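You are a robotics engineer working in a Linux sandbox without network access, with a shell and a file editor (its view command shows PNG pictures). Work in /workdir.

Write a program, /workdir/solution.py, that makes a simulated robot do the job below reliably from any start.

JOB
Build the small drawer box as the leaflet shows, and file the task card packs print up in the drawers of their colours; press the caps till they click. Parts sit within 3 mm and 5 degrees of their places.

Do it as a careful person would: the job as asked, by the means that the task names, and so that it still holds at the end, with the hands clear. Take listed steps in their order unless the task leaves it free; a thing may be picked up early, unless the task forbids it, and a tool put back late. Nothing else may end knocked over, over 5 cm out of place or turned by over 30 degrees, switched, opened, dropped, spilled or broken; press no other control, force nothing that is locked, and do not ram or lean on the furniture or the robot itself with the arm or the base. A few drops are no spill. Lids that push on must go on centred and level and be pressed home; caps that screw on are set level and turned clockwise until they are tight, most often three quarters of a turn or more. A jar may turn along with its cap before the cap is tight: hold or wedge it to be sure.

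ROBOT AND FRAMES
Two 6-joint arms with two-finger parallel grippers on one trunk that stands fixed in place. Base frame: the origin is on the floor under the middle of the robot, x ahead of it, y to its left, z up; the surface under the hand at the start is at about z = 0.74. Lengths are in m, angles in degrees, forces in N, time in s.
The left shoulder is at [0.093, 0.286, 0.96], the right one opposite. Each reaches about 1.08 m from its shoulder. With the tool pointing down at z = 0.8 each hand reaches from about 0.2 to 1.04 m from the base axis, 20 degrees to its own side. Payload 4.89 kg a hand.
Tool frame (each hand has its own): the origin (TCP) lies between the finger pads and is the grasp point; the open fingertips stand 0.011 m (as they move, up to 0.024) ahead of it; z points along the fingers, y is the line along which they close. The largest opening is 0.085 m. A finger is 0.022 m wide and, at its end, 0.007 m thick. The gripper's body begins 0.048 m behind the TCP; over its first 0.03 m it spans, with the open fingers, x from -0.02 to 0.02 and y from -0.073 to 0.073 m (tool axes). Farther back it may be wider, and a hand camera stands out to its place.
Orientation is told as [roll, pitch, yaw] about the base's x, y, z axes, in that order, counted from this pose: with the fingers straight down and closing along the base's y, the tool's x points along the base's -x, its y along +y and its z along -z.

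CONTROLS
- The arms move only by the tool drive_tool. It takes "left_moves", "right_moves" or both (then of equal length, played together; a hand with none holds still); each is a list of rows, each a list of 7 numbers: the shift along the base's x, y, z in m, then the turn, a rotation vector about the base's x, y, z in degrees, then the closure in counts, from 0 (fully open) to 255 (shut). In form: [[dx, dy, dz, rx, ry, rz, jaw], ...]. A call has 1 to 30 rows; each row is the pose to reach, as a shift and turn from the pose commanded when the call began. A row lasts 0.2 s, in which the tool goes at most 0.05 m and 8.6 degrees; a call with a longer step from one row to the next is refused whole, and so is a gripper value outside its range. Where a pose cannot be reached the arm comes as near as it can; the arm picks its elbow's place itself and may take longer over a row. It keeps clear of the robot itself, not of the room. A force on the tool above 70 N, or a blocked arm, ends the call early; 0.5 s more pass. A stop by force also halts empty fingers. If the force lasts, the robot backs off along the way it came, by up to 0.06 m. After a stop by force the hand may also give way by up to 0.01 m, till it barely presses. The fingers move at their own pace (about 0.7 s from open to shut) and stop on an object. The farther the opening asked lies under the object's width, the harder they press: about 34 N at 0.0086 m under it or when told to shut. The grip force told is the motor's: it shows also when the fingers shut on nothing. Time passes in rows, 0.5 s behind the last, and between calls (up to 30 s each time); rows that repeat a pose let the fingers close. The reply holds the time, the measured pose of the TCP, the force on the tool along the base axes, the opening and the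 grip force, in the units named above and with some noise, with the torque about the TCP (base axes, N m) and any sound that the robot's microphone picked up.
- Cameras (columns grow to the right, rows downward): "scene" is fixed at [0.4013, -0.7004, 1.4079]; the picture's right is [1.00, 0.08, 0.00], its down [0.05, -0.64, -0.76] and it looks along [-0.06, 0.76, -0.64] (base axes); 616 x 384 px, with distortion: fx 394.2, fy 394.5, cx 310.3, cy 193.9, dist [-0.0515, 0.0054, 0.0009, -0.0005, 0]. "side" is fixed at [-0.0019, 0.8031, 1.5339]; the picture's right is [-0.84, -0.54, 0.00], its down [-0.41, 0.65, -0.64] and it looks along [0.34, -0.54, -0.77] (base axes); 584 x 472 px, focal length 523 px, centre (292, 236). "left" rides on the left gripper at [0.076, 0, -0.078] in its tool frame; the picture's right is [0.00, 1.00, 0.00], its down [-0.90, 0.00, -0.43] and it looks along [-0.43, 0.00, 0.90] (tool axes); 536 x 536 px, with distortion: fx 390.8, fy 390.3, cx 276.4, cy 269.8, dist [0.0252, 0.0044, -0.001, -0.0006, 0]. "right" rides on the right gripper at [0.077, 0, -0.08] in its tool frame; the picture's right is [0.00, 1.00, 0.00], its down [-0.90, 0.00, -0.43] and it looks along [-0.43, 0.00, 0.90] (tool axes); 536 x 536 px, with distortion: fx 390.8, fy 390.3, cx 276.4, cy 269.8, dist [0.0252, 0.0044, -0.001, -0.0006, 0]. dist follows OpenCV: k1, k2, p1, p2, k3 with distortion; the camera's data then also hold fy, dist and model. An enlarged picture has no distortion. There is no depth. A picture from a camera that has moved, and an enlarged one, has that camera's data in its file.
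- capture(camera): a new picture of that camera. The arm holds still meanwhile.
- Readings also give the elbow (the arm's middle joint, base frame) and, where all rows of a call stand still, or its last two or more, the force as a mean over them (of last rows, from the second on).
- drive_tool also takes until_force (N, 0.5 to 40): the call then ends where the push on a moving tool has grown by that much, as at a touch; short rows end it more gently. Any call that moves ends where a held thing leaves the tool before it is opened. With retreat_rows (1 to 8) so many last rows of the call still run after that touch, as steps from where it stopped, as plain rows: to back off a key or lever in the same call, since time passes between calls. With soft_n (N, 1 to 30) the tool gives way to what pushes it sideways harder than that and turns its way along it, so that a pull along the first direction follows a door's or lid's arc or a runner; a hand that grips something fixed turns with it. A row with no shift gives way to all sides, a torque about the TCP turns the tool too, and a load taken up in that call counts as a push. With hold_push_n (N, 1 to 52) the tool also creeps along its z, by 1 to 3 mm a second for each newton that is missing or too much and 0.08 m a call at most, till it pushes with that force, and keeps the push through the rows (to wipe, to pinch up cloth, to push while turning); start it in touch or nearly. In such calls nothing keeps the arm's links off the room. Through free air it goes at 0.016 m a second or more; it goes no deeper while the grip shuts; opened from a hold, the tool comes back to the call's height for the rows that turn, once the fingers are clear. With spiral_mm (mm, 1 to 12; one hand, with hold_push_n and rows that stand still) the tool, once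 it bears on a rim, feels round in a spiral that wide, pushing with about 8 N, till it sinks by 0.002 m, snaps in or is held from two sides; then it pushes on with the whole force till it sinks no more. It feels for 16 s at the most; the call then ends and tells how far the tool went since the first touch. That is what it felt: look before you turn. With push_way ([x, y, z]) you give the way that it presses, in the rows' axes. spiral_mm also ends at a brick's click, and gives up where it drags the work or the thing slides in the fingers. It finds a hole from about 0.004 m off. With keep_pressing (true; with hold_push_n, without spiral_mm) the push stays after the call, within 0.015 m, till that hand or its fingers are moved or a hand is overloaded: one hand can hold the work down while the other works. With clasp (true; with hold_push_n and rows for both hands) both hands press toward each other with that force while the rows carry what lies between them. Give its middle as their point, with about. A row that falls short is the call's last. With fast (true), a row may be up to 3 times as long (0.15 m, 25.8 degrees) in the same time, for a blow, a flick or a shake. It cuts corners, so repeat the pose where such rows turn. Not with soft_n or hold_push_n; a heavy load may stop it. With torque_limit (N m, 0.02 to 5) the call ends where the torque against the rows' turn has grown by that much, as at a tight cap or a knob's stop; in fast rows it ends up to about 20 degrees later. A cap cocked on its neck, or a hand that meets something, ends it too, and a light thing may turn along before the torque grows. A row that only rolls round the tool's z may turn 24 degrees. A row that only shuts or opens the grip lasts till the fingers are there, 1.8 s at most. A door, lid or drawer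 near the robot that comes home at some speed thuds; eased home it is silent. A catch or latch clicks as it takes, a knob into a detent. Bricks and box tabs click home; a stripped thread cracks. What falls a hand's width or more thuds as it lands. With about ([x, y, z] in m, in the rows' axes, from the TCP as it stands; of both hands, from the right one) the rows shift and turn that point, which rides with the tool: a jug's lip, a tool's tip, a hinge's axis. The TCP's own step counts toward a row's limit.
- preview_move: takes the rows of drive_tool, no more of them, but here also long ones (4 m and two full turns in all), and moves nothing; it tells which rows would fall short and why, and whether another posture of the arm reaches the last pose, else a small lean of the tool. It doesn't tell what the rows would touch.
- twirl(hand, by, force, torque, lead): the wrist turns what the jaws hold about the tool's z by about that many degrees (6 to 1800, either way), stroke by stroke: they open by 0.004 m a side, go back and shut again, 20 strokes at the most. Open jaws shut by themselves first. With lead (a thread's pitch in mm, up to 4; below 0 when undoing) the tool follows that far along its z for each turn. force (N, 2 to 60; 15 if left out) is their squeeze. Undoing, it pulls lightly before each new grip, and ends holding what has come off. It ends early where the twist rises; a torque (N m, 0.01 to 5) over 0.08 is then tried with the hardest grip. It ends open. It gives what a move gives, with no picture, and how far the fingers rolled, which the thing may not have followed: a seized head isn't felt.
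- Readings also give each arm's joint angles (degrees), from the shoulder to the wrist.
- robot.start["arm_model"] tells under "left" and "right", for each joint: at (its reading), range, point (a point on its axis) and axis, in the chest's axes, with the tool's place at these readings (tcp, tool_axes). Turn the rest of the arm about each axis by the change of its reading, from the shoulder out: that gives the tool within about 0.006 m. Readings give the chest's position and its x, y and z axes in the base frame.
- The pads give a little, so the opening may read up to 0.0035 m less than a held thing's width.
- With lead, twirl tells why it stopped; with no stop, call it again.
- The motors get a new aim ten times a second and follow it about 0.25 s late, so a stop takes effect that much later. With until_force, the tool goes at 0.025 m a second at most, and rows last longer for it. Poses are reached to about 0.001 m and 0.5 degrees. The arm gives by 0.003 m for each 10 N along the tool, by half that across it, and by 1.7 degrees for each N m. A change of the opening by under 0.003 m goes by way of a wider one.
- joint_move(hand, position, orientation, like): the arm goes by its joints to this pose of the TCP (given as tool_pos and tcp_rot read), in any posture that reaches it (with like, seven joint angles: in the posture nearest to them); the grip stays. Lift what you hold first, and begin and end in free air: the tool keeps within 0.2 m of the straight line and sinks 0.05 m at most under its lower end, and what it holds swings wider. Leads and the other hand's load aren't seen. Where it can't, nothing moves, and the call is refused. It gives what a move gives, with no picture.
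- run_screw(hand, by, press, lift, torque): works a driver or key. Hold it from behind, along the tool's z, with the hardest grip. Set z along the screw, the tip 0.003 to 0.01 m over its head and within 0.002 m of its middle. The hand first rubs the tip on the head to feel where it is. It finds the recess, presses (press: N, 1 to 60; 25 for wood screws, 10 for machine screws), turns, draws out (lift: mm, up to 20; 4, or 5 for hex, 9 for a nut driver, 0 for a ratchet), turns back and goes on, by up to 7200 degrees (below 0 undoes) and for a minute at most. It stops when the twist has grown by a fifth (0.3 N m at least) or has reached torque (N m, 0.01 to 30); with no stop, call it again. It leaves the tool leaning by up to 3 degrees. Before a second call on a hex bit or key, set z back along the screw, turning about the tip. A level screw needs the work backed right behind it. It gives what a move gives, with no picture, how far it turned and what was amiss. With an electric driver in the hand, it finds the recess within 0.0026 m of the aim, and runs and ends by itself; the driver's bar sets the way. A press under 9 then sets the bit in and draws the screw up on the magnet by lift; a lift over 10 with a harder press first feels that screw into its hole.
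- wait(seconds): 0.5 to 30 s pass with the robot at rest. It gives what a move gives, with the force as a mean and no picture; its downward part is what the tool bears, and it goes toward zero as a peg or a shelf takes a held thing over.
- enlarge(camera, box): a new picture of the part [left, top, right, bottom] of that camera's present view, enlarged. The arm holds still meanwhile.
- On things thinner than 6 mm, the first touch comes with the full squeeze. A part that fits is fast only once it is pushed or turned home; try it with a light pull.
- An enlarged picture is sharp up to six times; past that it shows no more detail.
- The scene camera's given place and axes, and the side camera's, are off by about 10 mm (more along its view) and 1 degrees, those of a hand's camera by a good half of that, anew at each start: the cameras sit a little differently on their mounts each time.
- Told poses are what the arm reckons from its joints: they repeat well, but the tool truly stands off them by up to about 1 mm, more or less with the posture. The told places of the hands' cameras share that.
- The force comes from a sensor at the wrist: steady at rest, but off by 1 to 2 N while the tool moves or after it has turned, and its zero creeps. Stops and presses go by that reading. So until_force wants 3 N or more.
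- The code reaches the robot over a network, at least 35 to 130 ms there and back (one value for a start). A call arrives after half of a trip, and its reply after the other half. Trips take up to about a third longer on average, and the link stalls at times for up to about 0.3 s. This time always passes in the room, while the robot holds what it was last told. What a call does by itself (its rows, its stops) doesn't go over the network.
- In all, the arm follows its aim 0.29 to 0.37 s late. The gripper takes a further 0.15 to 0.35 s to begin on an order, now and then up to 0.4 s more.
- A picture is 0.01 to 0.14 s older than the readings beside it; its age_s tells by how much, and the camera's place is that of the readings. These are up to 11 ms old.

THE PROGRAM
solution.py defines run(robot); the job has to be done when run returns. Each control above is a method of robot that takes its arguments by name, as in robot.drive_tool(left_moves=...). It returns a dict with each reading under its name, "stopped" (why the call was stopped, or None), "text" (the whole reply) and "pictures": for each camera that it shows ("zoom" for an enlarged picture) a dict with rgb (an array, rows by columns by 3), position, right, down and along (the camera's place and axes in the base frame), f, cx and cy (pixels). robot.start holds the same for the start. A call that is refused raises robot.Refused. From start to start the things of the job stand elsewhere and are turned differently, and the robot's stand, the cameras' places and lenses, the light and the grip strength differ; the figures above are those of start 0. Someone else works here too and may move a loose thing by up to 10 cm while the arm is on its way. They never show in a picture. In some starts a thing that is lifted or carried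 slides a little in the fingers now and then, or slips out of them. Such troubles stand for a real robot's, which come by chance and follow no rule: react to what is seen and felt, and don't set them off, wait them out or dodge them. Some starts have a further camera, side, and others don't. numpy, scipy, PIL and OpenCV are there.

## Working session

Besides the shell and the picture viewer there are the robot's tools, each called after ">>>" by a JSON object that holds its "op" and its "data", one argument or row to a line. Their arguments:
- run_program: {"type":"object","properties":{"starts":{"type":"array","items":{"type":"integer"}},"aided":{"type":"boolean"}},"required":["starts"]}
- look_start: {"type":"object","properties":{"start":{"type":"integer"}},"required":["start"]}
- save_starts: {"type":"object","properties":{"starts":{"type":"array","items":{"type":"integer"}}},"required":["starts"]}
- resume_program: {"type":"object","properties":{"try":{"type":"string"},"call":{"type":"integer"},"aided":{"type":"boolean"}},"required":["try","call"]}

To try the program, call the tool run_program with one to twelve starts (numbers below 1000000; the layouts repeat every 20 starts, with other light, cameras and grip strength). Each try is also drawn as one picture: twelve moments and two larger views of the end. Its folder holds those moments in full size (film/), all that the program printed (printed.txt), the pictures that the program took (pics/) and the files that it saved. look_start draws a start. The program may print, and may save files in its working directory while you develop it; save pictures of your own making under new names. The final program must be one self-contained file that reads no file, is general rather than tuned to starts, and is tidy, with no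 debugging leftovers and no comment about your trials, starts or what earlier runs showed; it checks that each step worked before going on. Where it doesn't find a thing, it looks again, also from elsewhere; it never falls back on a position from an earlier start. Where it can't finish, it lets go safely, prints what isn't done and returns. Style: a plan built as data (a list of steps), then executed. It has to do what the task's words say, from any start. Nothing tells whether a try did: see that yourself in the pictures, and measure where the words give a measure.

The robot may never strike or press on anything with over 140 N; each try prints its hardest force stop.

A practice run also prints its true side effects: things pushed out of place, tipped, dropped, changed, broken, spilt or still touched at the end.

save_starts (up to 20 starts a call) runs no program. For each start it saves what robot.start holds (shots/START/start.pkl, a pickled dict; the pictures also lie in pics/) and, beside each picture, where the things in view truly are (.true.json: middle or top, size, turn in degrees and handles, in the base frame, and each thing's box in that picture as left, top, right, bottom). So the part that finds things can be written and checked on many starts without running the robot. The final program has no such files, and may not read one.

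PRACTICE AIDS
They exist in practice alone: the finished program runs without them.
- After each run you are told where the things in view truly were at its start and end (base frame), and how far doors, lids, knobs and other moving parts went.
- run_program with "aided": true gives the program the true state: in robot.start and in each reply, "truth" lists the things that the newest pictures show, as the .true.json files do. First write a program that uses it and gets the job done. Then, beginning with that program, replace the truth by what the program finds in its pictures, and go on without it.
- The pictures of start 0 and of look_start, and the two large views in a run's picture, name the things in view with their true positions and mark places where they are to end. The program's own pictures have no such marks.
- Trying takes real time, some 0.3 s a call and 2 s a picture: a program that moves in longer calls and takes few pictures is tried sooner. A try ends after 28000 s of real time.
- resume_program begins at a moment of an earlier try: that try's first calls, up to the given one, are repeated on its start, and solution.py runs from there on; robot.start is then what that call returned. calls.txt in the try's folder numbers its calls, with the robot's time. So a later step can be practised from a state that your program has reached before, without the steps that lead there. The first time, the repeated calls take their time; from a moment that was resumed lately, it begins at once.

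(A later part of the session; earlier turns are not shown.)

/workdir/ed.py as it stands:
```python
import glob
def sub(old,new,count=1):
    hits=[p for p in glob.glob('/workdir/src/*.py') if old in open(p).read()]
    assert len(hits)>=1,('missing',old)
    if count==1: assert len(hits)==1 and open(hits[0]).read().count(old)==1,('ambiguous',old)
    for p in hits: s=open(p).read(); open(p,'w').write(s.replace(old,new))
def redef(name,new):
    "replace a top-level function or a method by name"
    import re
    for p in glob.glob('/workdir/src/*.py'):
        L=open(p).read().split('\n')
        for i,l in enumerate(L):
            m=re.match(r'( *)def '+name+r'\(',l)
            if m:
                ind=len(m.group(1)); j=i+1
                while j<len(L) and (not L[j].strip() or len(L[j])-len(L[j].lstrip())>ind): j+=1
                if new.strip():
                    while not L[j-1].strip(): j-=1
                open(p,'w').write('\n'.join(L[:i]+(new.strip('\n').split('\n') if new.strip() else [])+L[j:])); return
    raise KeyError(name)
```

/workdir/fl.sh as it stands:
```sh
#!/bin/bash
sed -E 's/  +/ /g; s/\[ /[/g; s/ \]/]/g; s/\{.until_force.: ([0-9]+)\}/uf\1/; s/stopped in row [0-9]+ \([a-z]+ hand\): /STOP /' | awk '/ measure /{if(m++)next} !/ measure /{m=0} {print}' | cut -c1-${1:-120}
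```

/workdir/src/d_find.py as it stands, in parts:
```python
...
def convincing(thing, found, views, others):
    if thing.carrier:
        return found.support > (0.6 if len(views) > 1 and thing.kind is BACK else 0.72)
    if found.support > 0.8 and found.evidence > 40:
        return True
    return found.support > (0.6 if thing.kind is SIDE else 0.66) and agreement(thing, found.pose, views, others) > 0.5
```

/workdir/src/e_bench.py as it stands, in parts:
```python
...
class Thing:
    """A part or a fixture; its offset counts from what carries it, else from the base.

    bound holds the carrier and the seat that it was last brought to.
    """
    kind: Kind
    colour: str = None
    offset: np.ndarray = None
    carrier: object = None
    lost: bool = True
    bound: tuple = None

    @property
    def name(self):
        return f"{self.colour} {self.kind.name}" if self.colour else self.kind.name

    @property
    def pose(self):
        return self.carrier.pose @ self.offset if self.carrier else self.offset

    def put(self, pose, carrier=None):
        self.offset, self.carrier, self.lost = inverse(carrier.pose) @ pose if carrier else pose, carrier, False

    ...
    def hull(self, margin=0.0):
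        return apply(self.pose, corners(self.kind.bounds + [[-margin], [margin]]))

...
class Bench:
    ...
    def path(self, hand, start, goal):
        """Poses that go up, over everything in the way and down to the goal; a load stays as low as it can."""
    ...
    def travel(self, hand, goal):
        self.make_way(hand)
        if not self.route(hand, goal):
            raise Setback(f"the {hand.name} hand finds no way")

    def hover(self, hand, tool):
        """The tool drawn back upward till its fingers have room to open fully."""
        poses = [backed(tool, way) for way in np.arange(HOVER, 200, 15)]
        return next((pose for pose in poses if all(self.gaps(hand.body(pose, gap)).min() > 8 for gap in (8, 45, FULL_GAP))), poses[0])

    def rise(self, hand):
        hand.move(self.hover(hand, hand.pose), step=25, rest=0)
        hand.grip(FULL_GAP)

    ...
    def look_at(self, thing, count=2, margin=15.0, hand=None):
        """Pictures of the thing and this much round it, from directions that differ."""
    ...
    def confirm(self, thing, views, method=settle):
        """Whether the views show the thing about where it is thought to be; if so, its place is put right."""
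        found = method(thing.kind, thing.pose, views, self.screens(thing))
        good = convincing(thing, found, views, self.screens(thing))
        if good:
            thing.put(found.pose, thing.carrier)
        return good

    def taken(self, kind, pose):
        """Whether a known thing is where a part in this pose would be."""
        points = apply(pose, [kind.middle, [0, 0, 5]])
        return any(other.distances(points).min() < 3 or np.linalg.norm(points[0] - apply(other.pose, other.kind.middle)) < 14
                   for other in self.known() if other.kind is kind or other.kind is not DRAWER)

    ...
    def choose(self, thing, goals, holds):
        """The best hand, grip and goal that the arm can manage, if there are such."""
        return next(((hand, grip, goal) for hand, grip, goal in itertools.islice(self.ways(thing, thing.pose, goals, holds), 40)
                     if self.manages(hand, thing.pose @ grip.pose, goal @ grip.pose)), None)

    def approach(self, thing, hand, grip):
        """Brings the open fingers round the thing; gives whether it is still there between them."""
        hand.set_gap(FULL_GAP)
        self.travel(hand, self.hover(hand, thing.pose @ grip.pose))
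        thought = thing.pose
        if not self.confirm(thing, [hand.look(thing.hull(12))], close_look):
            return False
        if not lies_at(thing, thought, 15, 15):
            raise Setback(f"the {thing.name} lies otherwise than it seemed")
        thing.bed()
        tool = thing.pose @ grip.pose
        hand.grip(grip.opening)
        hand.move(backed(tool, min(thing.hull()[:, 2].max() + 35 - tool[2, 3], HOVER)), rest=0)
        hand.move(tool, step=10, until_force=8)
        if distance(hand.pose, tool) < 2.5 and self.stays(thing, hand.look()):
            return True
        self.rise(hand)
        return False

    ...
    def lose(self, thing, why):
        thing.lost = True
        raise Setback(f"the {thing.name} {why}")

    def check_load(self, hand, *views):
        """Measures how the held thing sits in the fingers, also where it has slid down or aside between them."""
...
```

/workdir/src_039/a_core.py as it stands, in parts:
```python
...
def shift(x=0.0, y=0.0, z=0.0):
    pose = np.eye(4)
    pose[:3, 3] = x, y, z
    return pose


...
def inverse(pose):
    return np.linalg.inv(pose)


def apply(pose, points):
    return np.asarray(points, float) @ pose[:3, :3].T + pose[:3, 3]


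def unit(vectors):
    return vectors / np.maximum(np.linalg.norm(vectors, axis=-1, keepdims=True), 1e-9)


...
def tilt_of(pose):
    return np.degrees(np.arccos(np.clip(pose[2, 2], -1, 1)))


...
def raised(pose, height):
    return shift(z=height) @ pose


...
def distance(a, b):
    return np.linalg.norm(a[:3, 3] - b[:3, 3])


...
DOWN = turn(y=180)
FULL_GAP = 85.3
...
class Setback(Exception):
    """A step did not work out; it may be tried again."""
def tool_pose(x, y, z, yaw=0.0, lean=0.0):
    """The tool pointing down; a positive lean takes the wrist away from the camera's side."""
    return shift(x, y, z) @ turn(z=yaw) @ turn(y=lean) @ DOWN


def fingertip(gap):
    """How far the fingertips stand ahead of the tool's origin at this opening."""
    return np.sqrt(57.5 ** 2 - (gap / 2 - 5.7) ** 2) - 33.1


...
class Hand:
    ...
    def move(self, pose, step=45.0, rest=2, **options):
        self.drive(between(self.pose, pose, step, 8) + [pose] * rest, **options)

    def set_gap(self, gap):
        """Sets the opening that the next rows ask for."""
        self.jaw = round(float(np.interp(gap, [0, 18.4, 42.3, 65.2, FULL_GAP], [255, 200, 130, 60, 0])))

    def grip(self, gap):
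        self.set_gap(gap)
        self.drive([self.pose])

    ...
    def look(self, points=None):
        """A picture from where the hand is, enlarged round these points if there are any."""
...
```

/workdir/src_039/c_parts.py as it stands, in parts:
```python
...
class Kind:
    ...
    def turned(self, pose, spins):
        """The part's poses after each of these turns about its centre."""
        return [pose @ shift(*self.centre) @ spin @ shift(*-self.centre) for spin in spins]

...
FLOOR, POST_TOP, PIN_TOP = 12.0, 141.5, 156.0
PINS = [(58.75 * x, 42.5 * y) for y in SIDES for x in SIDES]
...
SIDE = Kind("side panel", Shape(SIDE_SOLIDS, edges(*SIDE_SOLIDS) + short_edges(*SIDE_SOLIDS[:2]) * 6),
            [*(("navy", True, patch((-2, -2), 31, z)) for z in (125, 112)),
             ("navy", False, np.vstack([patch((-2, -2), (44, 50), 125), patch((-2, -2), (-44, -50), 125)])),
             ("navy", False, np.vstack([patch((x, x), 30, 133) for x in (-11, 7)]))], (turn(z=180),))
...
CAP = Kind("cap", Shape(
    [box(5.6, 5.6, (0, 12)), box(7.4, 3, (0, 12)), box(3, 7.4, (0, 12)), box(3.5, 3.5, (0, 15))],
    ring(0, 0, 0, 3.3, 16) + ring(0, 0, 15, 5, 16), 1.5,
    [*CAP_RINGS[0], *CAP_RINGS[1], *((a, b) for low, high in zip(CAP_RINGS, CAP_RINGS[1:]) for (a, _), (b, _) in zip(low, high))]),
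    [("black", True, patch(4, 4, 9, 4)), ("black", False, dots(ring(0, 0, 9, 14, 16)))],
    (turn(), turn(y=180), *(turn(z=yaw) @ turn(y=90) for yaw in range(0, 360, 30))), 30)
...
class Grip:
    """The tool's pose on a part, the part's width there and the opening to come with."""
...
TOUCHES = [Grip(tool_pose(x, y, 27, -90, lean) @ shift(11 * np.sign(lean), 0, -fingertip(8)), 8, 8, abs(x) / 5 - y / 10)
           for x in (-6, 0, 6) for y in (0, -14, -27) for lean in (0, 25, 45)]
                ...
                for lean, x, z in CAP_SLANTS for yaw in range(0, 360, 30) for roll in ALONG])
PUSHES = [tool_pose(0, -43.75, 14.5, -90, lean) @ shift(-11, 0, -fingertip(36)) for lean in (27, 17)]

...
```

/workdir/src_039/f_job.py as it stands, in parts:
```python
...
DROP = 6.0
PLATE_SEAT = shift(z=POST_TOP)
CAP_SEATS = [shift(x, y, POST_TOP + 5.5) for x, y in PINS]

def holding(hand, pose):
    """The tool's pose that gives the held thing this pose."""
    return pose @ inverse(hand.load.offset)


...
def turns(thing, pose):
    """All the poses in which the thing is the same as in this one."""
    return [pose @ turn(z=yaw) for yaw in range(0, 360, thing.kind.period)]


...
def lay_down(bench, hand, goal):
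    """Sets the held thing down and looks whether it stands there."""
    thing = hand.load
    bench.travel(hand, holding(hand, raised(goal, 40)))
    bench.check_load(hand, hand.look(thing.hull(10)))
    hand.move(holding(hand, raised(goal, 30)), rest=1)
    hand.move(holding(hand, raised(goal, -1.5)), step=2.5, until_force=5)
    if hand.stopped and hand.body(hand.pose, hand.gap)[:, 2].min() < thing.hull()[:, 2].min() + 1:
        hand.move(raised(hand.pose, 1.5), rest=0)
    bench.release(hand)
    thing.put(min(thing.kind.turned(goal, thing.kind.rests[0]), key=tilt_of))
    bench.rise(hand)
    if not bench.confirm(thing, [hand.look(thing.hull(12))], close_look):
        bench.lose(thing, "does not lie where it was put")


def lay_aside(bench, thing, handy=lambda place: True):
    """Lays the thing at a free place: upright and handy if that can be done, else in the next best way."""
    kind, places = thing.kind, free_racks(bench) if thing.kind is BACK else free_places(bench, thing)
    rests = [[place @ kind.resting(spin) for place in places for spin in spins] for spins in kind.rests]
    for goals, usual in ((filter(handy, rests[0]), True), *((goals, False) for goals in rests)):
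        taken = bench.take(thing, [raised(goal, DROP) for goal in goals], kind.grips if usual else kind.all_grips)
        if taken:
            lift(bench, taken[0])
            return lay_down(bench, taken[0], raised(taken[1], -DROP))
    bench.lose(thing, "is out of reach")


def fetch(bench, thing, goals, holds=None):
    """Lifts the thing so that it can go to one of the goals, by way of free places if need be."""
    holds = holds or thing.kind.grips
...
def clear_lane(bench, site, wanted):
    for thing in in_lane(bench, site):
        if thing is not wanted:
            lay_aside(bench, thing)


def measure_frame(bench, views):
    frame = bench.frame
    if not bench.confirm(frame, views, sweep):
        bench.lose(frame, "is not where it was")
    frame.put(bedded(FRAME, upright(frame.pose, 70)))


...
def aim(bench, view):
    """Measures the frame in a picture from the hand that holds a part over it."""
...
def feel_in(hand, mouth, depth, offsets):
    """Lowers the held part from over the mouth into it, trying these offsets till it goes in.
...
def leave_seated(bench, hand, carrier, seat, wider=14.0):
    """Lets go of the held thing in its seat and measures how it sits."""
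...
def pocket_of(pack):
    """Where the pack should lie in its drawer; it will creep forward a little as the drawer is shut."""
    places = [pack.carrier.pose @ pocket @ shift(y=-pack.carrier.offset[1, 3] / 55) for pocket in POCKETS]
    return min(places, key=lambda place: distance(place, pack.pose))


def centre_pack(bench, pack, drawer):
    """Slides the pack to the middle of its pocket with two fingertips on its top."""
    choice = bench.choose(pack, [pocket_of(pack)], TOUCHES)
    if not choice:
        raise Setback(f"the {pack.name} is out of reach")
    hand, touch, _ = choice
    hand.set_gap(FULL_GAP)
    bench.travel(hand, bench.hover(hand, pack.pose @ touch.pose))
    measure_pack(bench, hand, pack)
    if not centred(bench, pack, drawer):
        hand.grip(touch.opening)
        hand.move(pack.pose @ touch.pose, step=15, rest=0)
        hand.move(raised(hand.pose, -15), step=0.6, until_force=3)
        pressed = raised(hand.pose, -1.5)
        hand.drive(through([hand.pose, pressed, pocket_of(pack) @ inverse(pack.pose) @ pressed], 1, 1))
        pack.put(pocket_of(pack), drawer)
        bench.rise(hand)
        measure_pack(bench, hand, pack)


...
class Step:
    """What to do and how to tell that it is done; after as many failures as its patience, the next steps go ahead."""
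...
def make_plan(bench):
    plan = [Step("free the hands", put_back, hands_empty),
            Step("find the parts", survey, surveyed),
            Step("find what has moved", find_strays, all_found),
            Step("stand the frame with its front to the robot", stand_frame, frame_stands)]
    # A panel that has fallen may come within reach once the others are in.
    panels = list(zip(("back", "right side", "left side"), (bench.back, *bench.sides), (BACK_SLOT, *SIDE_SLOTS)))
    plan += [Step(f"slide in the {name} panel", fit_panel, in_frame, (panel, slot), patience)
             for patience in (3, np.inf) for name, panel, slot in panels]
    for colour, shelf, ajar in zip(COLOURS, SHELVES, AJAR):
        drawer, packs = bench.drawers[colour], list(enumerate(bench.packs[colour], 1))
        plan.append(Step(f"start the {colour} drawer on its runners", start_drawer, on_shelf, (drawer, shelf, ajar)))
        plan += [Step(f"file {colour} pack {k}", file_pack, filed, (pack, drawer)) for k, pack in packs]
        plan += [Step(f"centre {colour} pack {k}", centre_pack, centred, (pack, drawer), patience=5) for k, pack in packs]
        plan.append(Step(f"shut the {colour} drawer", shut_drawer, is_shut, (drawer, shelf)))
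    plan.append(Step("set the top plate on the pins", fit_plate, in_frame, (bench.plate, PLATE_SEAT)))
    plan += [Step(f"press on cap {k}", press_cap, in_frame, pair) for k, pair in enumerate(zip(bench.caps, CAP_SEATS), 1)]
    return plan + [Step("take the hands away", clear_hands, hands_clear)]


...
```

```bash
cd /workdir; sed -n 330,470p runs/039_start32/log.txt | grep -v "route\|PREVIEW" | ./fl.sh 130 | head -90; echo; grep -A28 "STEP press on cap" runs/039_start35/log.txt | grep -B14 -A1 "does not click" | head -20 | ./fl.sh; grep -h "SEAT press on cap" runs/039_*/log.txt | awk '{printf "%s ", $0; if (NR%2==0) print ""}' | sed -E 's/ +/ /g; s/SEAT press on//g'
```

```text
STEP free the hands t=816 cpu=117 call=391
 #392 release r [480. -174.9 886.9] F[0.3 0.2 -0.2] g14.0 
 #393 rise r [480.1 -175.2 951.9] F[0. 0.3 -0.3] g14.0 
 #394 rise r [480.2 -175.2 951.9] F[0.1 -0.2 -0.8] g85.1 
STEP find what has moved t=819 cpu=117 call=394
 TRACE 4 v[99, 100, 101, 102] side panel
 fit330 refine id side panel s=0.89 n=932 d=[-2.6 1.1 0.5 0. -0.5 5.9] at [453.3 -88.6 772.2] tilt 90
 TRACED side panel True at [456.1 -153.1 768.4] tilt 90 truth [([0.455, -0.152, 0.769], 90)]
STEP slide in the left side panel t=835 cpu=119 call=406
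 fit332 close_look side v[103] s=0.86 n=218 d=[-0.3 1. -0.5 0.1 0.6 1.1] at [452.5 -88.1 771.6]
 #411 approach r [425.9 -179.6 840.4] F[1.8 0.4 -4.5] g85.1 
 #412 approach r [431.2 -179.2 823.5] F[1.9 0.4 -4.5] g85.1 
 #413 approach r [450.2 -179.1 780.6] F[0.2 -0.1 -0.1] g85.1 uf8 
 fit333 stays side v[104] s=0.83 n=166 d=[0.1 -0.3 -0. -0. -0.1 -0.1] at [452.7 -88.1 771.7]
 #415 take r [450.1 -179.2 780.6] F[0.1 -0.3 0.] g77.3 
 RESCUE side panel tilt 89 -> 0 tool 49 -> 45 gap 77
 #416 lift r [450.1 -179.2 811.] F[0.1 0.1 -0.6] g77.3 
 fit334 measure side v[105] s=0.90 n=173 d=[0.1 0.2 0. 0.1 -0.1 -0.7] at [406. -135.2 785.8]
 #422 lay_down r [414. -130.1 867.5] F[-3.2 -0.3 2.1] g77.3 
 #423 lay_down r [414.3 -131.3 837.2] F[-0.4 0.5 3.8] g77.3 uf5 
 #424 release r [414.3 -131.4 837.2] F[0.3 0.2 -0.1] g85.1 
 #425 rise r [414.2 -131.3 915.7] F[0. 0.4 -0.3] g85.1 
 #426 rise r [414.2 -131.3 915.6] F[0.1 0.1 -1.] g85.1 
 fit341 close_look side v[106] s=0.16 n=44 d=[0.2 -2.3 -0.4 -1.3 1.3 0.1] at [407.4 -136.7 745.6]
 FAIL slide in the left side panel : Setback('the side panel does not lie where it was put') ['fit_panel:1761', 'fetch:1612', 'lay
STEP find what has moved t=887 cpu=125 call=427
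 TRACE 4 v[107, 108, 109, 110] side panel
 fit342 refine id side panel s=0.93 n=1010 d=[-2.6 0.3 0.5 0.1 -0.4 4.8] at [397.7 -118.8 764.1] tilt 86
 TRACED side panel True at [339. -145.8 764.1] tilt 86 truth [([0.339, -0.145, 0.765], 86)]
STEP slide in the left side panel t=905 cpu=128 call=439
 fit344 close_look side v[111] s=0.90 n=156 d=[-1.2 1.6 -0.6 0.4 1.6 0.7] at [397.7 -117.5 762.5]
 #447 approach l [280.4 -150.7 843.7] F[-0.3 -1.3 -0.7] g85.1 
 #448 approach l [283.4 -155.2 820.3] F[0.6 -0.8 -0.5] g84.9 
 #449 approach l [286.9 -163. 782.4] F[-0.5 -0.3 0.2] g85.1 uf8 
 fit345 stays side v[112] s=0.92 n=154 d=[-0. -0.2 0.1 0.1 -0.3 0.] at [397.7 -117.7 762.5]
 #451 take l [286.8 -163. 782.6] F[-0.7 0.1 -0.3] g77.3 
 RESCUE side panel tilt 85 -> 0 tool 28 -> 60 gap 77
 #452 lift l [286.7 -162.8 812.3] F[-0.8 -0.5 -1.4] g77.3 
 fit346 measure side v[113] s=0.88 n=134 d=[-0.4 0.1 -0.7 0. -0.4 -0.] at [403.9 -134.2 785.5]
 #458 lay_down l [397.2 -126.3 897.2] F[-1.9 -2.5 0.6] g77.3 
 #459 lay_down l [397.5 -126. 866.9] F[0.6 1. 1.3] g77.3 uf5 
 #460 release l [397.4 -126. 866.9] F[0.6 0.7 0.3] g85.1 
 #461 rise l [397.4 -125.1 931.9] F[0.3 0.1 0.1] g85.1 
 #462 rise l [397.4 -125.2 931.7] F[0.3 0.3 -1.] g85.1 
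 FAIL slide in the left side panel : Setback('the side panel does not lie where it was put') ['fit_panel:1761', 'fetch:1612', 'lay
STEP find what has moved t=961 cpu=132 call=463
 TRACE 4 v[115, 116, 117, 118] side panel
 fit353 refine id side panel s=0.91 n=977 d=[-0.3 0.8 0.2 0.2 -1.3 4.8] at [408.8 -148.1 764.7] tilt 86
 TRACED side panel True at [442.3 -203.4 764.9] tilt 86 truth [([0.442, -0.203, 0.766], 86)]
STEP slide in the left side panel t=991 cpu=134 call=478
 fit355 close_look side v[119] s=0.86 n=234 d=[0.6 -0. -0.6 -0.1 0.6 0.6] at [408.4 -147.6 765.2]
 #483 approach r [453.2 -265.5 843.9] F[0.7 -0.3 0.9] g85.1 
 #484 approach r [456.6 -261.8 822.9] F[1. -0.3 1.2] g85.1 
 #485 approach r [467.8 -255.5 782.4] F[0. -0.1 0.1] g85.1 uf8 
 fit356 stays side v[120] s=0.95 n=158 d=[-0. 0.2 -0.3 0.1 -0.3 -0.] at [408.1 -147.5 765.1]
 #487 take r [467.9 -255.6 782.6] F[-0.3 0.1 0.2] g77.3 
 RESCUE side panel tilt 86 -> 0 tool 43 -> 45 gap 77
 #488 lift r [467.7 -255.7 812.9] F[-0.1 -0.1 -1.4] g77.3 
 fit357 measure side v[121] s=0.89 n=136 d=[0.7 0.5 -0.1 0.2 -0.6 0.2] at [402.1 -136.7 785.5]
 #493 lay_down r [393.7 -135.3 900.8] F[3. 1.8 -2.7] g77.3 
 #494 lay_down r [394. -135.5 871.1] F[-0.1 -0.3 0.4] g77.3 uf5 STOP the force on the tool changed by as much as was asked; the 
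 #495 release r [394. -135.5 871.1] F[-0.1 -0.2 -0.2] g85.1 
 #496 rise r [393.4 -135.8 935.8] F[0.2 0.1 -0.6] g85.1 
 #497 rise r [393.5 -135.8 935.9] F[0.1 -0.5 -0.3] g85.1 
 FAIL slide in the left side panel : Setback('the side panel does not lie where it was put') ['fit_panel:1761', 'fetch:1612', 'lay
STEP find what has moved t=1044 cpu=137 call=498
 TRACE 4 v[123, 124, 125, 126] side panel
 fit364 refine id side panel s=0.83 n=926 d=[-5.7 0.2 -1.6 0.1 2.7 0.3] at [404.9 -135.2 749.8] tilt 63
 TRACED side panel True at [464.2 -134.4 775.6] tilt 63 truth [([0.464, -0.134, 0.776], 63)]
STEP slide in the left side panel t=1064 cpu=140 call=510
 fit366 close_look side v[127] s=0.85 n=228 d=[-0.2 0.2 -0.2 0.2 0.6 0.2] at [404.8 -135.4 749.5]
 #515 approach r [512.3 -134.3 874.6] F[-3.4 -1.2 1.3] g85.1 
 #516 approach r [512.1 -133.2 846.5] F[-3.7 -1.2 0.7] g85.1 
 #517 approach r [512.3 -134.1 810.5] F[-0.1 0. 0.8] g85.1 uf8 
 fit367 stays side v[128] s=0.75 n=189 d=[0.2 -0.5 -0.1 -0.1 -0.1 0.] at [404.6 -134.9 749.6]
 #519 take r [512.5 -134. 810.6] F[0.5 0. 3.4] g77.3 
 RESCUE side panel tilt 62 -> 0 tool 32 -> 30 gap 77
 #520 lift r [511.7 -134. 839.9] F[0.1 0.2 -0.5] g77.3 
 fit368 measure side v[129] s=0.76 n=175 d=[-0.2 -0.5 -1.5 -0.2 -0.4 -0.] at [461.7 -277.7 784.3]

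 fit791 measure cap v[165] s=0.94 n=44 d=[0.1 1.6 3.2 0.5 -0. 0.] at [484.6 69.5 926.9]
 fit797 aim frame v[166] s=0.95 n=200 d=[0.2 0.4 -0.1 0. -0. -0.1] at [525.2 14.7 739.6]
 #797 feel_in l [463.8 80.2 930.4] F[0.6 0.1 -0.4] g15.6 uf10 
 #798 feel_in l [464.1 78.8 922.4] F[-0.4 0.3 0.] g15.6 uf8 
 #799 feel_in l [464.1 80.7 918.3] F[0.4 -0.4 0.] g15.6 uf8 
 #800 feel_in l [463.8 79.6 910.3] F[-0.3 0.1 -0.2] g15.6 uf5 
 #801 press_cap l [463.3 79.8 907.3] F[0.8 -0.2 1.2] g15.6 uf14 STOP the force on the tool changed by as much as was ask
 #802 press_cap l [463.4 79.8 907.3] F[0.1 -0.2 0.8] g15.6 uf8 STOP the force on the tool changed by as much as was aske
 #803 press_cap l [463.4 79.7 907.4] F[-0.5 0.5 0.6] g15.6 uf8 STOP the force on the tool changed by as much as was aske
 FAIL press on cap 4 : Setback('the cap does not click') ['press_cap:1972']
STEP free the hands t=1798 cpu=139 call=803
--
 fit860 measure cap v[175] s=0.96 n=45 d=[-0.9 0.1 2.8 0.1 -0.2 0.] at [485.8 68.8 926.8]
  cap 1 [ 58.2 41.9 147.8 -0. -0. 30. ]  cap 2 [-58.8 42.2 147.8 0.1 -0. 120. ] 
  cap 3 [ 59. -42.6 147.9 0.1 -0.2 -90. ]  cap 1 [ 58.7 41.8 148.3 0. -0. 60. ] 
  cap 2 [-58.9 42.1 147.9 -0. 0.2 90. ]  cap 3 [ 58.9 -42.9 148.3 0. -0.1 150. ] 
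  cap 4 [-59. -43.1 148.3 -0.2 0.1 -0. ]  cap 1 [ 58.9 42.2 147.9 -0. -0. 90. ] 
  cap 2 [-58.9 42.3 147.3 0.2 0.2 -0. ]  cap 3 [ 58.6 -43. 148.2 -0.1 0. -60. ] 
  cap 4 [-59.4 -43.1 148.3 0.1 0. 60. ]  cap 1 [ 59. 41.8 147.5 -0.1 -0. -150. ] 
  cap 2 [-59.3 41.7 147.5 -0.1 0. 60. ]  cap 3 [ 58.5 -42.8 147.8 -0.2 0.1 -120. ] 
  cap 4 [-59. -43. 148.2 0. -0.2 120. ]  cap 1 [ 58.4 42. 148.2 -0.1 0.1 60. ] 
  cap 2 [-58.9 41.9 147.7 -0.2 -0.1 -90. ]  cap 3 [ 59.1 -42.4 147.5 0.2 0.4 -90. ] 
  cap 1 [ 58.9 41.9 147.5 -0.2 -0.1 90. ]  cap 2 [-58.9 41.8 147.8 0. 0. 90. ] 
  cap 3 [ 58.4 -43. 147.8 -0. -0.1 120. ]  cap 4 [-58.8 -43.3 148.1 0. -0.2 -60. ] 
  cap 1 [ 58.5 41.9 148. 0. 0. 60. ]  cap 2 [-59. 42. 147.7 0.1 -0.1 120. ] 
  cap 3 [ 58.9 -42.4 147.6 0.2 -0.4 -90. ] 
```

```bash
cd /workdir; cat > /tmp/e.py <<'E'
import sys; sys.path.insert(0,'/workdir')
from ed import *
# caps
sub("""    bound holds the carrier and the seat that it was last brought to.
""","""    bound holds the carrier and the seat that it was last brought to, and fast whether it has clicked there.
""")
sub("""    bound: tuple = None
""","""    bound: tuple = None
    fast: bool = False
""")
redef('press_cap','''
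def set_cap(bench, cap, seat):
    hand, goal = fetch(bench, cap, turns(cap, raised(bench.frame.pose @ seat, 10)))
    seat = inverse(bench.frame.pose) @ raised(goal, -10)
    cap.bound = bench.frame, seat
    # Held a little away from the camera, the cap leaves its pin in view.
    bench.travel(hand, holding(hand, raised(goal, 18)) @ shift(x=-14))
    bench.check_load(hand, hand.look(cap.hull(10)))
    aim(bench, hand.look())
    goal, clicks = bench.frame.pose @ seat, hand.clicks
    goal = goal @ feel_in(hand, raised(goal, PIN_TOP - seat[2, 3]), 5, [(0, 0), (1.4, 0), (-1.4, 0), (0, 1.4), (0, -1.4)])
    hand.move(holding(hand, raised(goal, -12)), step=1, until_force=14)
    cap.fast = hand.clicks > clicks
    leave_seated(bench, hand, bench.frame, seat)


def press_cap(bench, cap):
    """Presses on the cap's top with the shut fingertips, each time a little harder."""
    hand, press = bench.come_to(cap, cap.pose, PRESSES)
    if not bench.confirm(cap, [hand.look(cap.hull(12))]):
        bench.lose(cap, "is not to be seen in its place")
    hand.grip(press.opening)
    hand.move(cap.pose @ press.pose, step=15)
    clicks = hand.clicks
    for push in (15, 22, 30):
        if not cap.fast:
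            hand.move(raised(cap.pose @ press.pose, -24), step=1, until_force=push)
            cap.fast = hand.clicks > clicks
    bench.rise(hand)


def clicked(bench, cap):
    return cap.fast
''')
sub("""    plan += [Step(f"press on cap {k}", press_cap, in_frame, pair) for k, pair in enumerate(zip(bench.caps, CAP_SEATS), 1)]
""","""    for k, (cap, seat) in enumerate(zip(bench.caps, CAP_SEATS), 1):
        plan += [Step(f"set cap {k} on its pin", set_cap, in_frame, (cap, seat)),
                 Step(f"press cap {k} till it clicks", press_cap, clicked, (cap,), patience=3)]
""")
sub("CAP_SEATS = [shift(x, y, POST_TOP + 5.5) for x, y in PINS]","CAP_SEATS = [shift(x, y, POST_TOP + 6.5) for x, y in PINS]")
sub("""PUSHES = [tool_pose""","""PRESSES = [Grip(tool_pose(0, 0, 21, yaw) @ shift(z=-fingertip(0)), 0, 0) for yaw in range(0, 360, 30)]
SHOVES = [Grip(tool_pose(0, 59, z, 90, lean) @ shift(-11, 0, -fingertip(gap)), gap, gap, z / 10 - gap / 20)
          for z in (60, 75) for lean in (17, 27) for gap in (56, 24)]
PUSHES = [tool_pose""")
sub('''    def approach(self, thing, hand, grip):''','''    def come_to(self, thing, goal, touches):
        """Brings an open hand over the best of these touches; gives both."""
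        choice = self.choose(thing, [goal], touches)
        if not choice:
            raise Setback(f"the {thing.name} is out of reach")
        hand, touch, _ = choice
        hand.set_gap(FULL_GAP)
        self.travel(hand, self.hover(hand, thing.pose @ touch.pose))
        return hand, touch

    def approach(self, thing, hand, grip):''')
sub('''    choice = bench.choose(pack, [pocket_of(pack)], TOUCHES)
    if not choice:
        raise Setback(f"the {pack.name} is out of reach")
    hand, touch, _ = choice
    hand.set_gap(FULL_GAP)
    bench.travel(hand, bench.hover(hand, pack.pose @ touch.pose))
''','''    hand, touch = bench.come_to(pack, pocket_of(pack), TOUCHES)
''')
# plug
sub('''    if found.support > 0.8 and found.evidence > 40:
        return True
''','''    if thing.kind is CAP and abs(found.pose[2, 2]) < 0.7 and found.support < 0.84:
        return False
    if found.support > 0.8 and found.evidence > 40:
        return True
''')
# standing panel
sub('''    thing.put(min(thing.kind.turned(goal, thing.kind.rests[0]), key=tilt_of))
''','''    thing.put(min(thing.kind.turned(goal, thing.kind.rests[0]), key=tilt_of))
    if thing.kind is SIDE and tilt_of(thing.pose) < 20 < tilt_of(hand.pose @ DOWN):
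        # Fingers that rose at once would catch on the runners' ends.
        hand.move(shift(*-25 * unit(hand.pose[:2, 2])) @ hand.pose, step=4, rest=1, until_force=8)
''')
# shove
sub('''def lay_aside(bench, thing, handy''','''def draw_box_forward(bench):
    """Pushes the box toward the robot by its back panel, which frees what lies behind it."""
    frame, goal = bench.frame, bench.frame.pose @ shift(y=-55)
    clear_lane(bench, goal, None)
    hand, shove = bench.come_to(frame, goal, SHOVES)
    hand.grip(shove.opening)
    hand.move(frame.pose @ shove.pose, step=10, until_force=8)
    if not hand.stopped:
        hand.move(goal @ shift(y=-10) @ shove.pose, step=4, until_force=12)
        frame.put(frame.pose @ shift(y=min(0, 10 - distance(hand.pose, frame.pose @ shove.pose))))
        hand.move(frame.pose @ shift(y=6) @ shove.pose, rest=0)
    bench.rise(hand)
    measure_frame(bench, bench.look_at(frame))


def lay_aside(bench, thing, handy''')
sub('''            return lay_down(bench, taken[0], raised(taken[1], -DROP))
    bench.lose(thing, "is out of reach")
''','''            return lay_down(bench, taken[0], raised(taken[1], -DROP))
    x, y, _ = apply(inverse(bench.frame.pose) @ thing.pose, kind.middle)
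    if bench.back.carrier and bench.frame.pose[0, 3] > 430 and y > 0 and 70 < np.hypot(x, y) < 190:
        draw_box_forward(bench, thing)
    bench.lose(thing, "is out of reach")
''')
sub('''def draw_box_forward(bench):
    """Pushes the box toward the robot by its back panel, which frees what lies behind it."""''','''def draw_box_forward(bench, thing):
    """Pushes the box toward the robot by its back panel, to free a thing that lies behind it."""''')
sub("    clear_lane(bench, goal, None)\n","    clear_lane(bench, frame.pose, thing)\n")
E
python3 /tmp/e.py; ./build.sh dev ""; grep -n "STEP\|FAIL" runs/039_start20/log.txt | cut -c1-140 | sed -n 1,24p; grep -n "STEP\|FAIL" runs/039_start17/log.txt | cut -c1-140 | grep -A30 "cap 1" | head -40; grep -n "STEP\|FAIL" runs/039_start35/log.txt | cut -c1-140 | grep -A9 "cap 3" | head -20; cat build.sh
```

```text
2202 solution.py
1:STEP find the parts t=0 cpu=1 call=0
49:STEP stand the frame with its front to the robot t=170 cpu=33 call=52
53:  FAIL stand the frame with its front to the robot : Setback('the blue pack is not where it was seen') ['stand_frame:1750', 'clear_lane:1
54:STEP find what has moved t=194 cpu=34 call=58
62:STEP stand the frame with its front to the robot t=215 cpu=37 call=70
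130:STEP slide in the back panel t=323 cpu=47 call=128
164:STEP slide in the right side panel t=388 cpu=50 call=162
195:STEP slide in the left side panel t=441 cpu=54 call=188
205:  FAIL slide in the left side panel : Setback('something slipped out of the right hand') ['fit_panel:1765', 'travel:1228', 'route:1218',
206:STEP free the hands t=461 cpu=54 call=200
210:STEP find what has moved t=465 cpu=54 call=203
238:STEP slide in the left side panel t=528 cpu=60 call=235
239:  FAIL slide in the left side panel : Setback('the side panel is out of reach') ['fit_panel:1761', 'fetch:1612', 'lay_aside:1601', 'lose
240:STEP find what has moved t=529 cpu=62 call=235
269:STEP slide in the left side panel t=558 cpu=69 call=247
270:  FAIL slide in the left side panel : Setback('the side panel is out of reach') ['fit_panel:1761', 'fetch:1612', 'lay_aside:1601', 'lose
271:STEP find what has moved t=559 cpu=71 call=247
326:STEP slide in the left side panel t=601 cpu=85 call=259
327:  FAIL slide in the left side panel : Setback('the side panel is out of reach') ['fit_panel:1761', 'fetch:1612', 'lay_aside:1601', 'lose
328:STEP find what has moved t=602 cpu=87 call=259
383:STEP slide in the left side panel t=655 cpu=109 call=271
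384:  FAIL slide in the left side panel : Setback('the side panel is out of reach') ['fit_panel:1761', 'fetch:1612', 'lay_aside:1601', 'lose
385:STEP find what has moved t=657 cpu=110 call=271
440:STEP slide in the left side panel t=716 cpu=133 call=283
719:STEP press on cap 1 t=1361 cpu=105 call=673
748:STEP press on cap 2 t=1428 cpu=109 call=698
776:STEP press on cap 3 t=1480 cpu=111 call=721
779:  FAIL press on cap 3 : Setback('the cap lies otherwise than it seemed') ['press_cap:1959', 'fetch:1612', 'lay_aside:1597', '_tk:2147', 
780:STEP press on cap 3 t=1509 cpu=125 call=725
808:  FAIL press on cap 3 : Setback('the cap does not click') ['press_cap:1972']
809:STEP free the hands t=1584 cpu=127 call=748
816:STEP find what has moved t=1615 cpu=128 call=755
824:STEP press on cap 3 t=1637 cpu=132 call=767
827:  FAIL press on cap 3 : Setback('the cap lies otherwise than it seemed') ['press_cap:1959', 'fetch:1612', 'lay_aside:1597', '_tk:2147', 
828:STEP press on cap 3 t=1675 cpu=149 call=771
856:  FAIL press on cap 3 : Setback('the cap does not click') ['press_cap:1972']
857:STEP free the hands t=1752 cpu=151 call=794
864:STEP find what has moved t=1775 cpu=152 call=801
872:STEP press on cap 3 t=1795 cpu=156 call=813
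875:  FAIL press on cap 3 : Setback('the cap lies otherwise than it seemed') ['press_cap:1959', 'fetch:1612', 'lay_aside:1597', '_tk:2147', 
876:STEP press on cap 3 t=1832 cpu=173 call=817
906:STEP press on cap 4 t=1883 cpu=176 call=841
907:  FAIL press on cap 4 : Setback('the cap is out of reach') ['press_cap:1959', 'fetch:1612', 'lay_aside:1601', 'lose:1441']
908:STEP find what has moved t=1924 cpu=212 call=841
916:STEP press on cap 4 t=1961 cpu=216 call=853
917:  FAIL press on cap 4 : Setback('the cap is out of reach') ['press_cap:1959', 'fetch:1612', 'lay_aside:1601', 'lose:1441']
918:STEP find what has moved t=2003 cpu=253 call=853
926:STEP press on cap 4 t=2042 cpu=257 call=865
927:  FAIL press on cap 4 : Setback('the cap is out of reach') ['press_cap:1959', 'fetch:1612', 'lay_aside:1601', 'lose:1441']
928:STEP find what has moved t=2093 cpu=295 call=865
936:STEP press on cap 4 t=2129 cpu=299 call=877
937:  FAIL press on cap 4 : Setback('the cap is out of reach') ['press_cap:1959', 'fetch:1612', 'lay_aside:1601', 'lose:1441']
938:STEP find what has moved t=2167 cpu=336 call=877
946:STEP press on cap 4 t=2201 cpu=340 call=889
947:  FAIL press on cap 4 : Setback('the cap is out of reach') ['press_cap:1959', 'fetch:1612', 'lay_aside:1601', 'lose:1441']
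1034:STEP press on cap 3 t=1659 cpu=134 call=757
1063:STEP press on cap 4 t=1719 cpu=137 call=781
1090:  FAIL press on cap 4 : Setback('the cap does not click') ['press_cap:1972']
1091:STEP free the hands t=1798 cpu=139 call=803
1098:STEP find what has moved t=1819 cpu=139 call=810
1112:STEP press on cap 4 t=1856 cpu=148 call=830
1139:  FAIL press on cap 4 : Setback('the cap does not click') ['press_cap:1972']
1140:STEP free the hands t=1915 cpu=151 call=852
1147:STEP find what has moved t=1938 cpu=151 call=859
1162:STEP press on cap 4 t=1982 cpu=162 call=879
#!/bin/bash
# usage: build.sh final | build.sh dev "skip1,skip2"
cd /workdir; cat src/*.py > solution.py
if [ "$1" != final ]; then cat devtail.py >> solution.py; echo "SKIP=[w for w in '$2'.split(',') if w]" >> solution.py; [ -f extra.py ] && cat extra.py >> solution.py; fi
python3 -m py_compile solution.py && wc -l solution.py
```

```bash
cd /workdir; cat > /tmp/e.py <<'E'
import sys; sys.path.insert(0,'/workdir')
from ed import *
sub("    clear_lane(bench, frame.pose, thing)\n","")
sub("draw_box_forward(bench, thing)","draw_box_forward(bench)",0)
sub("to free a thing that lies behind it","to free what lies behind it")
E
python3 /tmp/e.py; grep -n " cap " runs/039_start17/log.txt | sed -n 1,14p | ./fl.sh 140;  sed -n 776,830p runs/039_start17/log.txt | grep -v "route\|PREVIEW\|feel_in" | ./fl.sh 140
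```

```text
49: fit71 spot id cap s=0.94 n=352 d=[-1.2 0.8 2.4 0.5 0.2 -0.] at [494.8 197.2 745.4] tilt 1
50: fit89 spot id cap s=0.89 n=220 d=[2.4 7.7 1.9 90. -2.5 0.] at [446.5 518.9 744.9] tilt 90
51: fit102 spot id cap s=0.92 n=128 d=[-0.7 2.8 -2.8 0.4 0. -0.] at [263.3 502.2 740.2] tilt 0
52: fit116 spot id cap s=0.91 n=298 d=[-1.1 -0.2 -1.6 -0.1 0. -0.] at [610. 61.3 741.4] tilt 0
53: fit140 spot id cap s=0.65 n=134 d=[1.7 -1. 5.8 6.4 -90. 0.] at [351. -357.6 748.8] tilt 90
54: fit157 spot id cap s=0.57 n=40 d=[-7.9 -1.3 6.7 -2.1 89.9 -0.] at [735.8 -568.2 749.7] tilt 90
55: fit167 spot id cap s=0.82 n=129 d=[-8.2 0.1 3.7 5.2 90.2 0.] at [622. -568. 746.7] tilt 90
56: fit176 spot id cap s=0.57 n=214 d=[-1.1 0.6 0.9 -0.4 -0.6 0.] at [734. -436.9 743.9] tilt 1
57: fit194 spot id cap s=0.73 n=63 d=[-2.1 -4.3 7.8 -89.6 -3.7 -0.] at [732.5 -659.2 750.8] tilt 90
61: fit209 spot id cap s=0.94 n=167 d=[-0.6 2.1 1.2 0.2 5.4 0.] at [447.7 518.3 746.9] tilt 90
719:STEP press on cap 1 t=1361 cpu=105 call=673
722: fit470 close_look id cap s=0.95 n=71 d=[-0.3 -0.1 0. -0.1 -0. -0.] at [494.6 197.5 746.] tilt 0
726: fit485 stays cap v[138] s=0.88 n=70 d=[0.5 0.4 -0.7 -0.2 -0. -0.1] at [495.1 197. 745.3]
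730: fit486 measure cap v[139] s=0.98 n=49 d=[-0.1 -0.1 0.4 0.2 -0.2 0.] at [567.6 4. 919.7]
STEP press on cap 3 t=1480 cpu=111 call=721
 fit526 close_look id cap s=1.00 n=63 d=[-7.2 0.1 5.3 -0.5 89. -0.] at [453.9 511.8 747.5] tilt 90
 FAIL press on cap 3 : Setback('the cap lies otherwise than it seemed') ['press_cap:1959', 'fetch:1612', 'lay_aside:1597', '_tk:2147', 'take
STEP press on cap 3 t=1509 cpu=125 call=725
 fit535 close_look id cap s=0.98 n=94 d=[0. 0.6 0.1 -0. -0.1 0.] at [453.9 511.9 748.] tilt 90
 #730 approach l [452.2 532.4 831.1] F[-0.4 -1.1 -4.] g28.1 
 #731 approach l [451.4 532.5 789.7] F[-0.6 -0.8 -3.4] g28.1 
 #732 approach l [451.6 533.2 767.3] F[-0.1 0.2 -0.4] g28.1 uf8 
 fit550 stays cap v[149] s=0.96 n=94 d=[0.1 0. 0.4 -0. 0.3 -0.1] at [453.8 512.3 747.4]
 #734 take l [451.6 533.1 767.3] F[0.2 0. -0.4] g15.7 
 RESCUE cap tilt 90 -> 0 tool 30 -> 60 gap 16
 #735 lift l [451.3 532.7 797.1] F[-0.2 -0.7 -0.7] g15.7 
 fit551 measure cap v[150] s=0.98 n=57 d=[-0.3 0.7 -0.4 0.1 0.7 -0.] at [477.2 7.4 925.9]
 fit558 aim frame v[151] s=0.93 n=40 d=[-0.6 -0.3 -0.1 0.1 0.1 -0.1] at [513.6 69.4 739.8]
 #746 press_cap l [453.9 20.5 908.] F[0.9 0.4 1.3] g15.7 uf14 STOP the force on the tool changed by as much as was asked; the 
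 #747 press_cap l [454. 20.4 908.2] F[0.3 -0.1 1.7] g15.7 uf8 STOP the force on the tool changed by as much as was asked; the c 
 #748 press_cap l [454. 20.4 908.2] F[0.3 -0.2 1.3] g15.7 uf8 STOP the force on the tool changed by as much as was asked; the c 
 FAIL press on cap 3 : Setback('the cap does not click') ['press_cap:1972']
STEP free the hands t=1584 cpu=127 call=748
 #752 put_back l [451.5 533.2 766.7] F[-0.4 -0.8 4.3] g15.7 uf8 
 #753 release l [451.6 533.2 766.8] F[-0.2 -0.1 0.1] g29.5 
 #754 rise l [451.2 533.2 829.9] F[0. 0. -0.5] g29.5 
 #755 rise l [451.3 533.3 829.8] F[-0.2 0.2 -0.5] g85.1 
STEP find what has moved t=1615 cpu=128 call=755
 TRACE 19 v[152, 153, 154, 155] cap
 fit559 refine id cap s=0.86 n=298 d=[1.5 0.2 0.3 -2.7 -0.6 -0.] at [446.2 517.6 746.4] tilt 97
 TRACED cap True at [453.5 518.7 745.4] tilt 97 truth []
STEP press on cap 3 t=1637 cpu=132 call=767
 fit581 close_look id cap s=0.99 n=69 d=[-2.7 -6.2 7.3 -80. 45.2 0.] at [454.2 512. 747.1] tilt 89
 FAIL press on cap 3 : Setback('the cap lies otherwise than it seemed') ['press_cap:1959', 'fetch:1612', 'lay_aside:1597', '_tk:2147', 'take
STEP press on cap 3 t=1675 cpu=149 call=771
 fit589 close_look id cap s=0.99 n=93 d=[0.4 -0.1 0.4 0.7 -0.4 0.] at [454.1 512.4 747.5] tilt 90
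```

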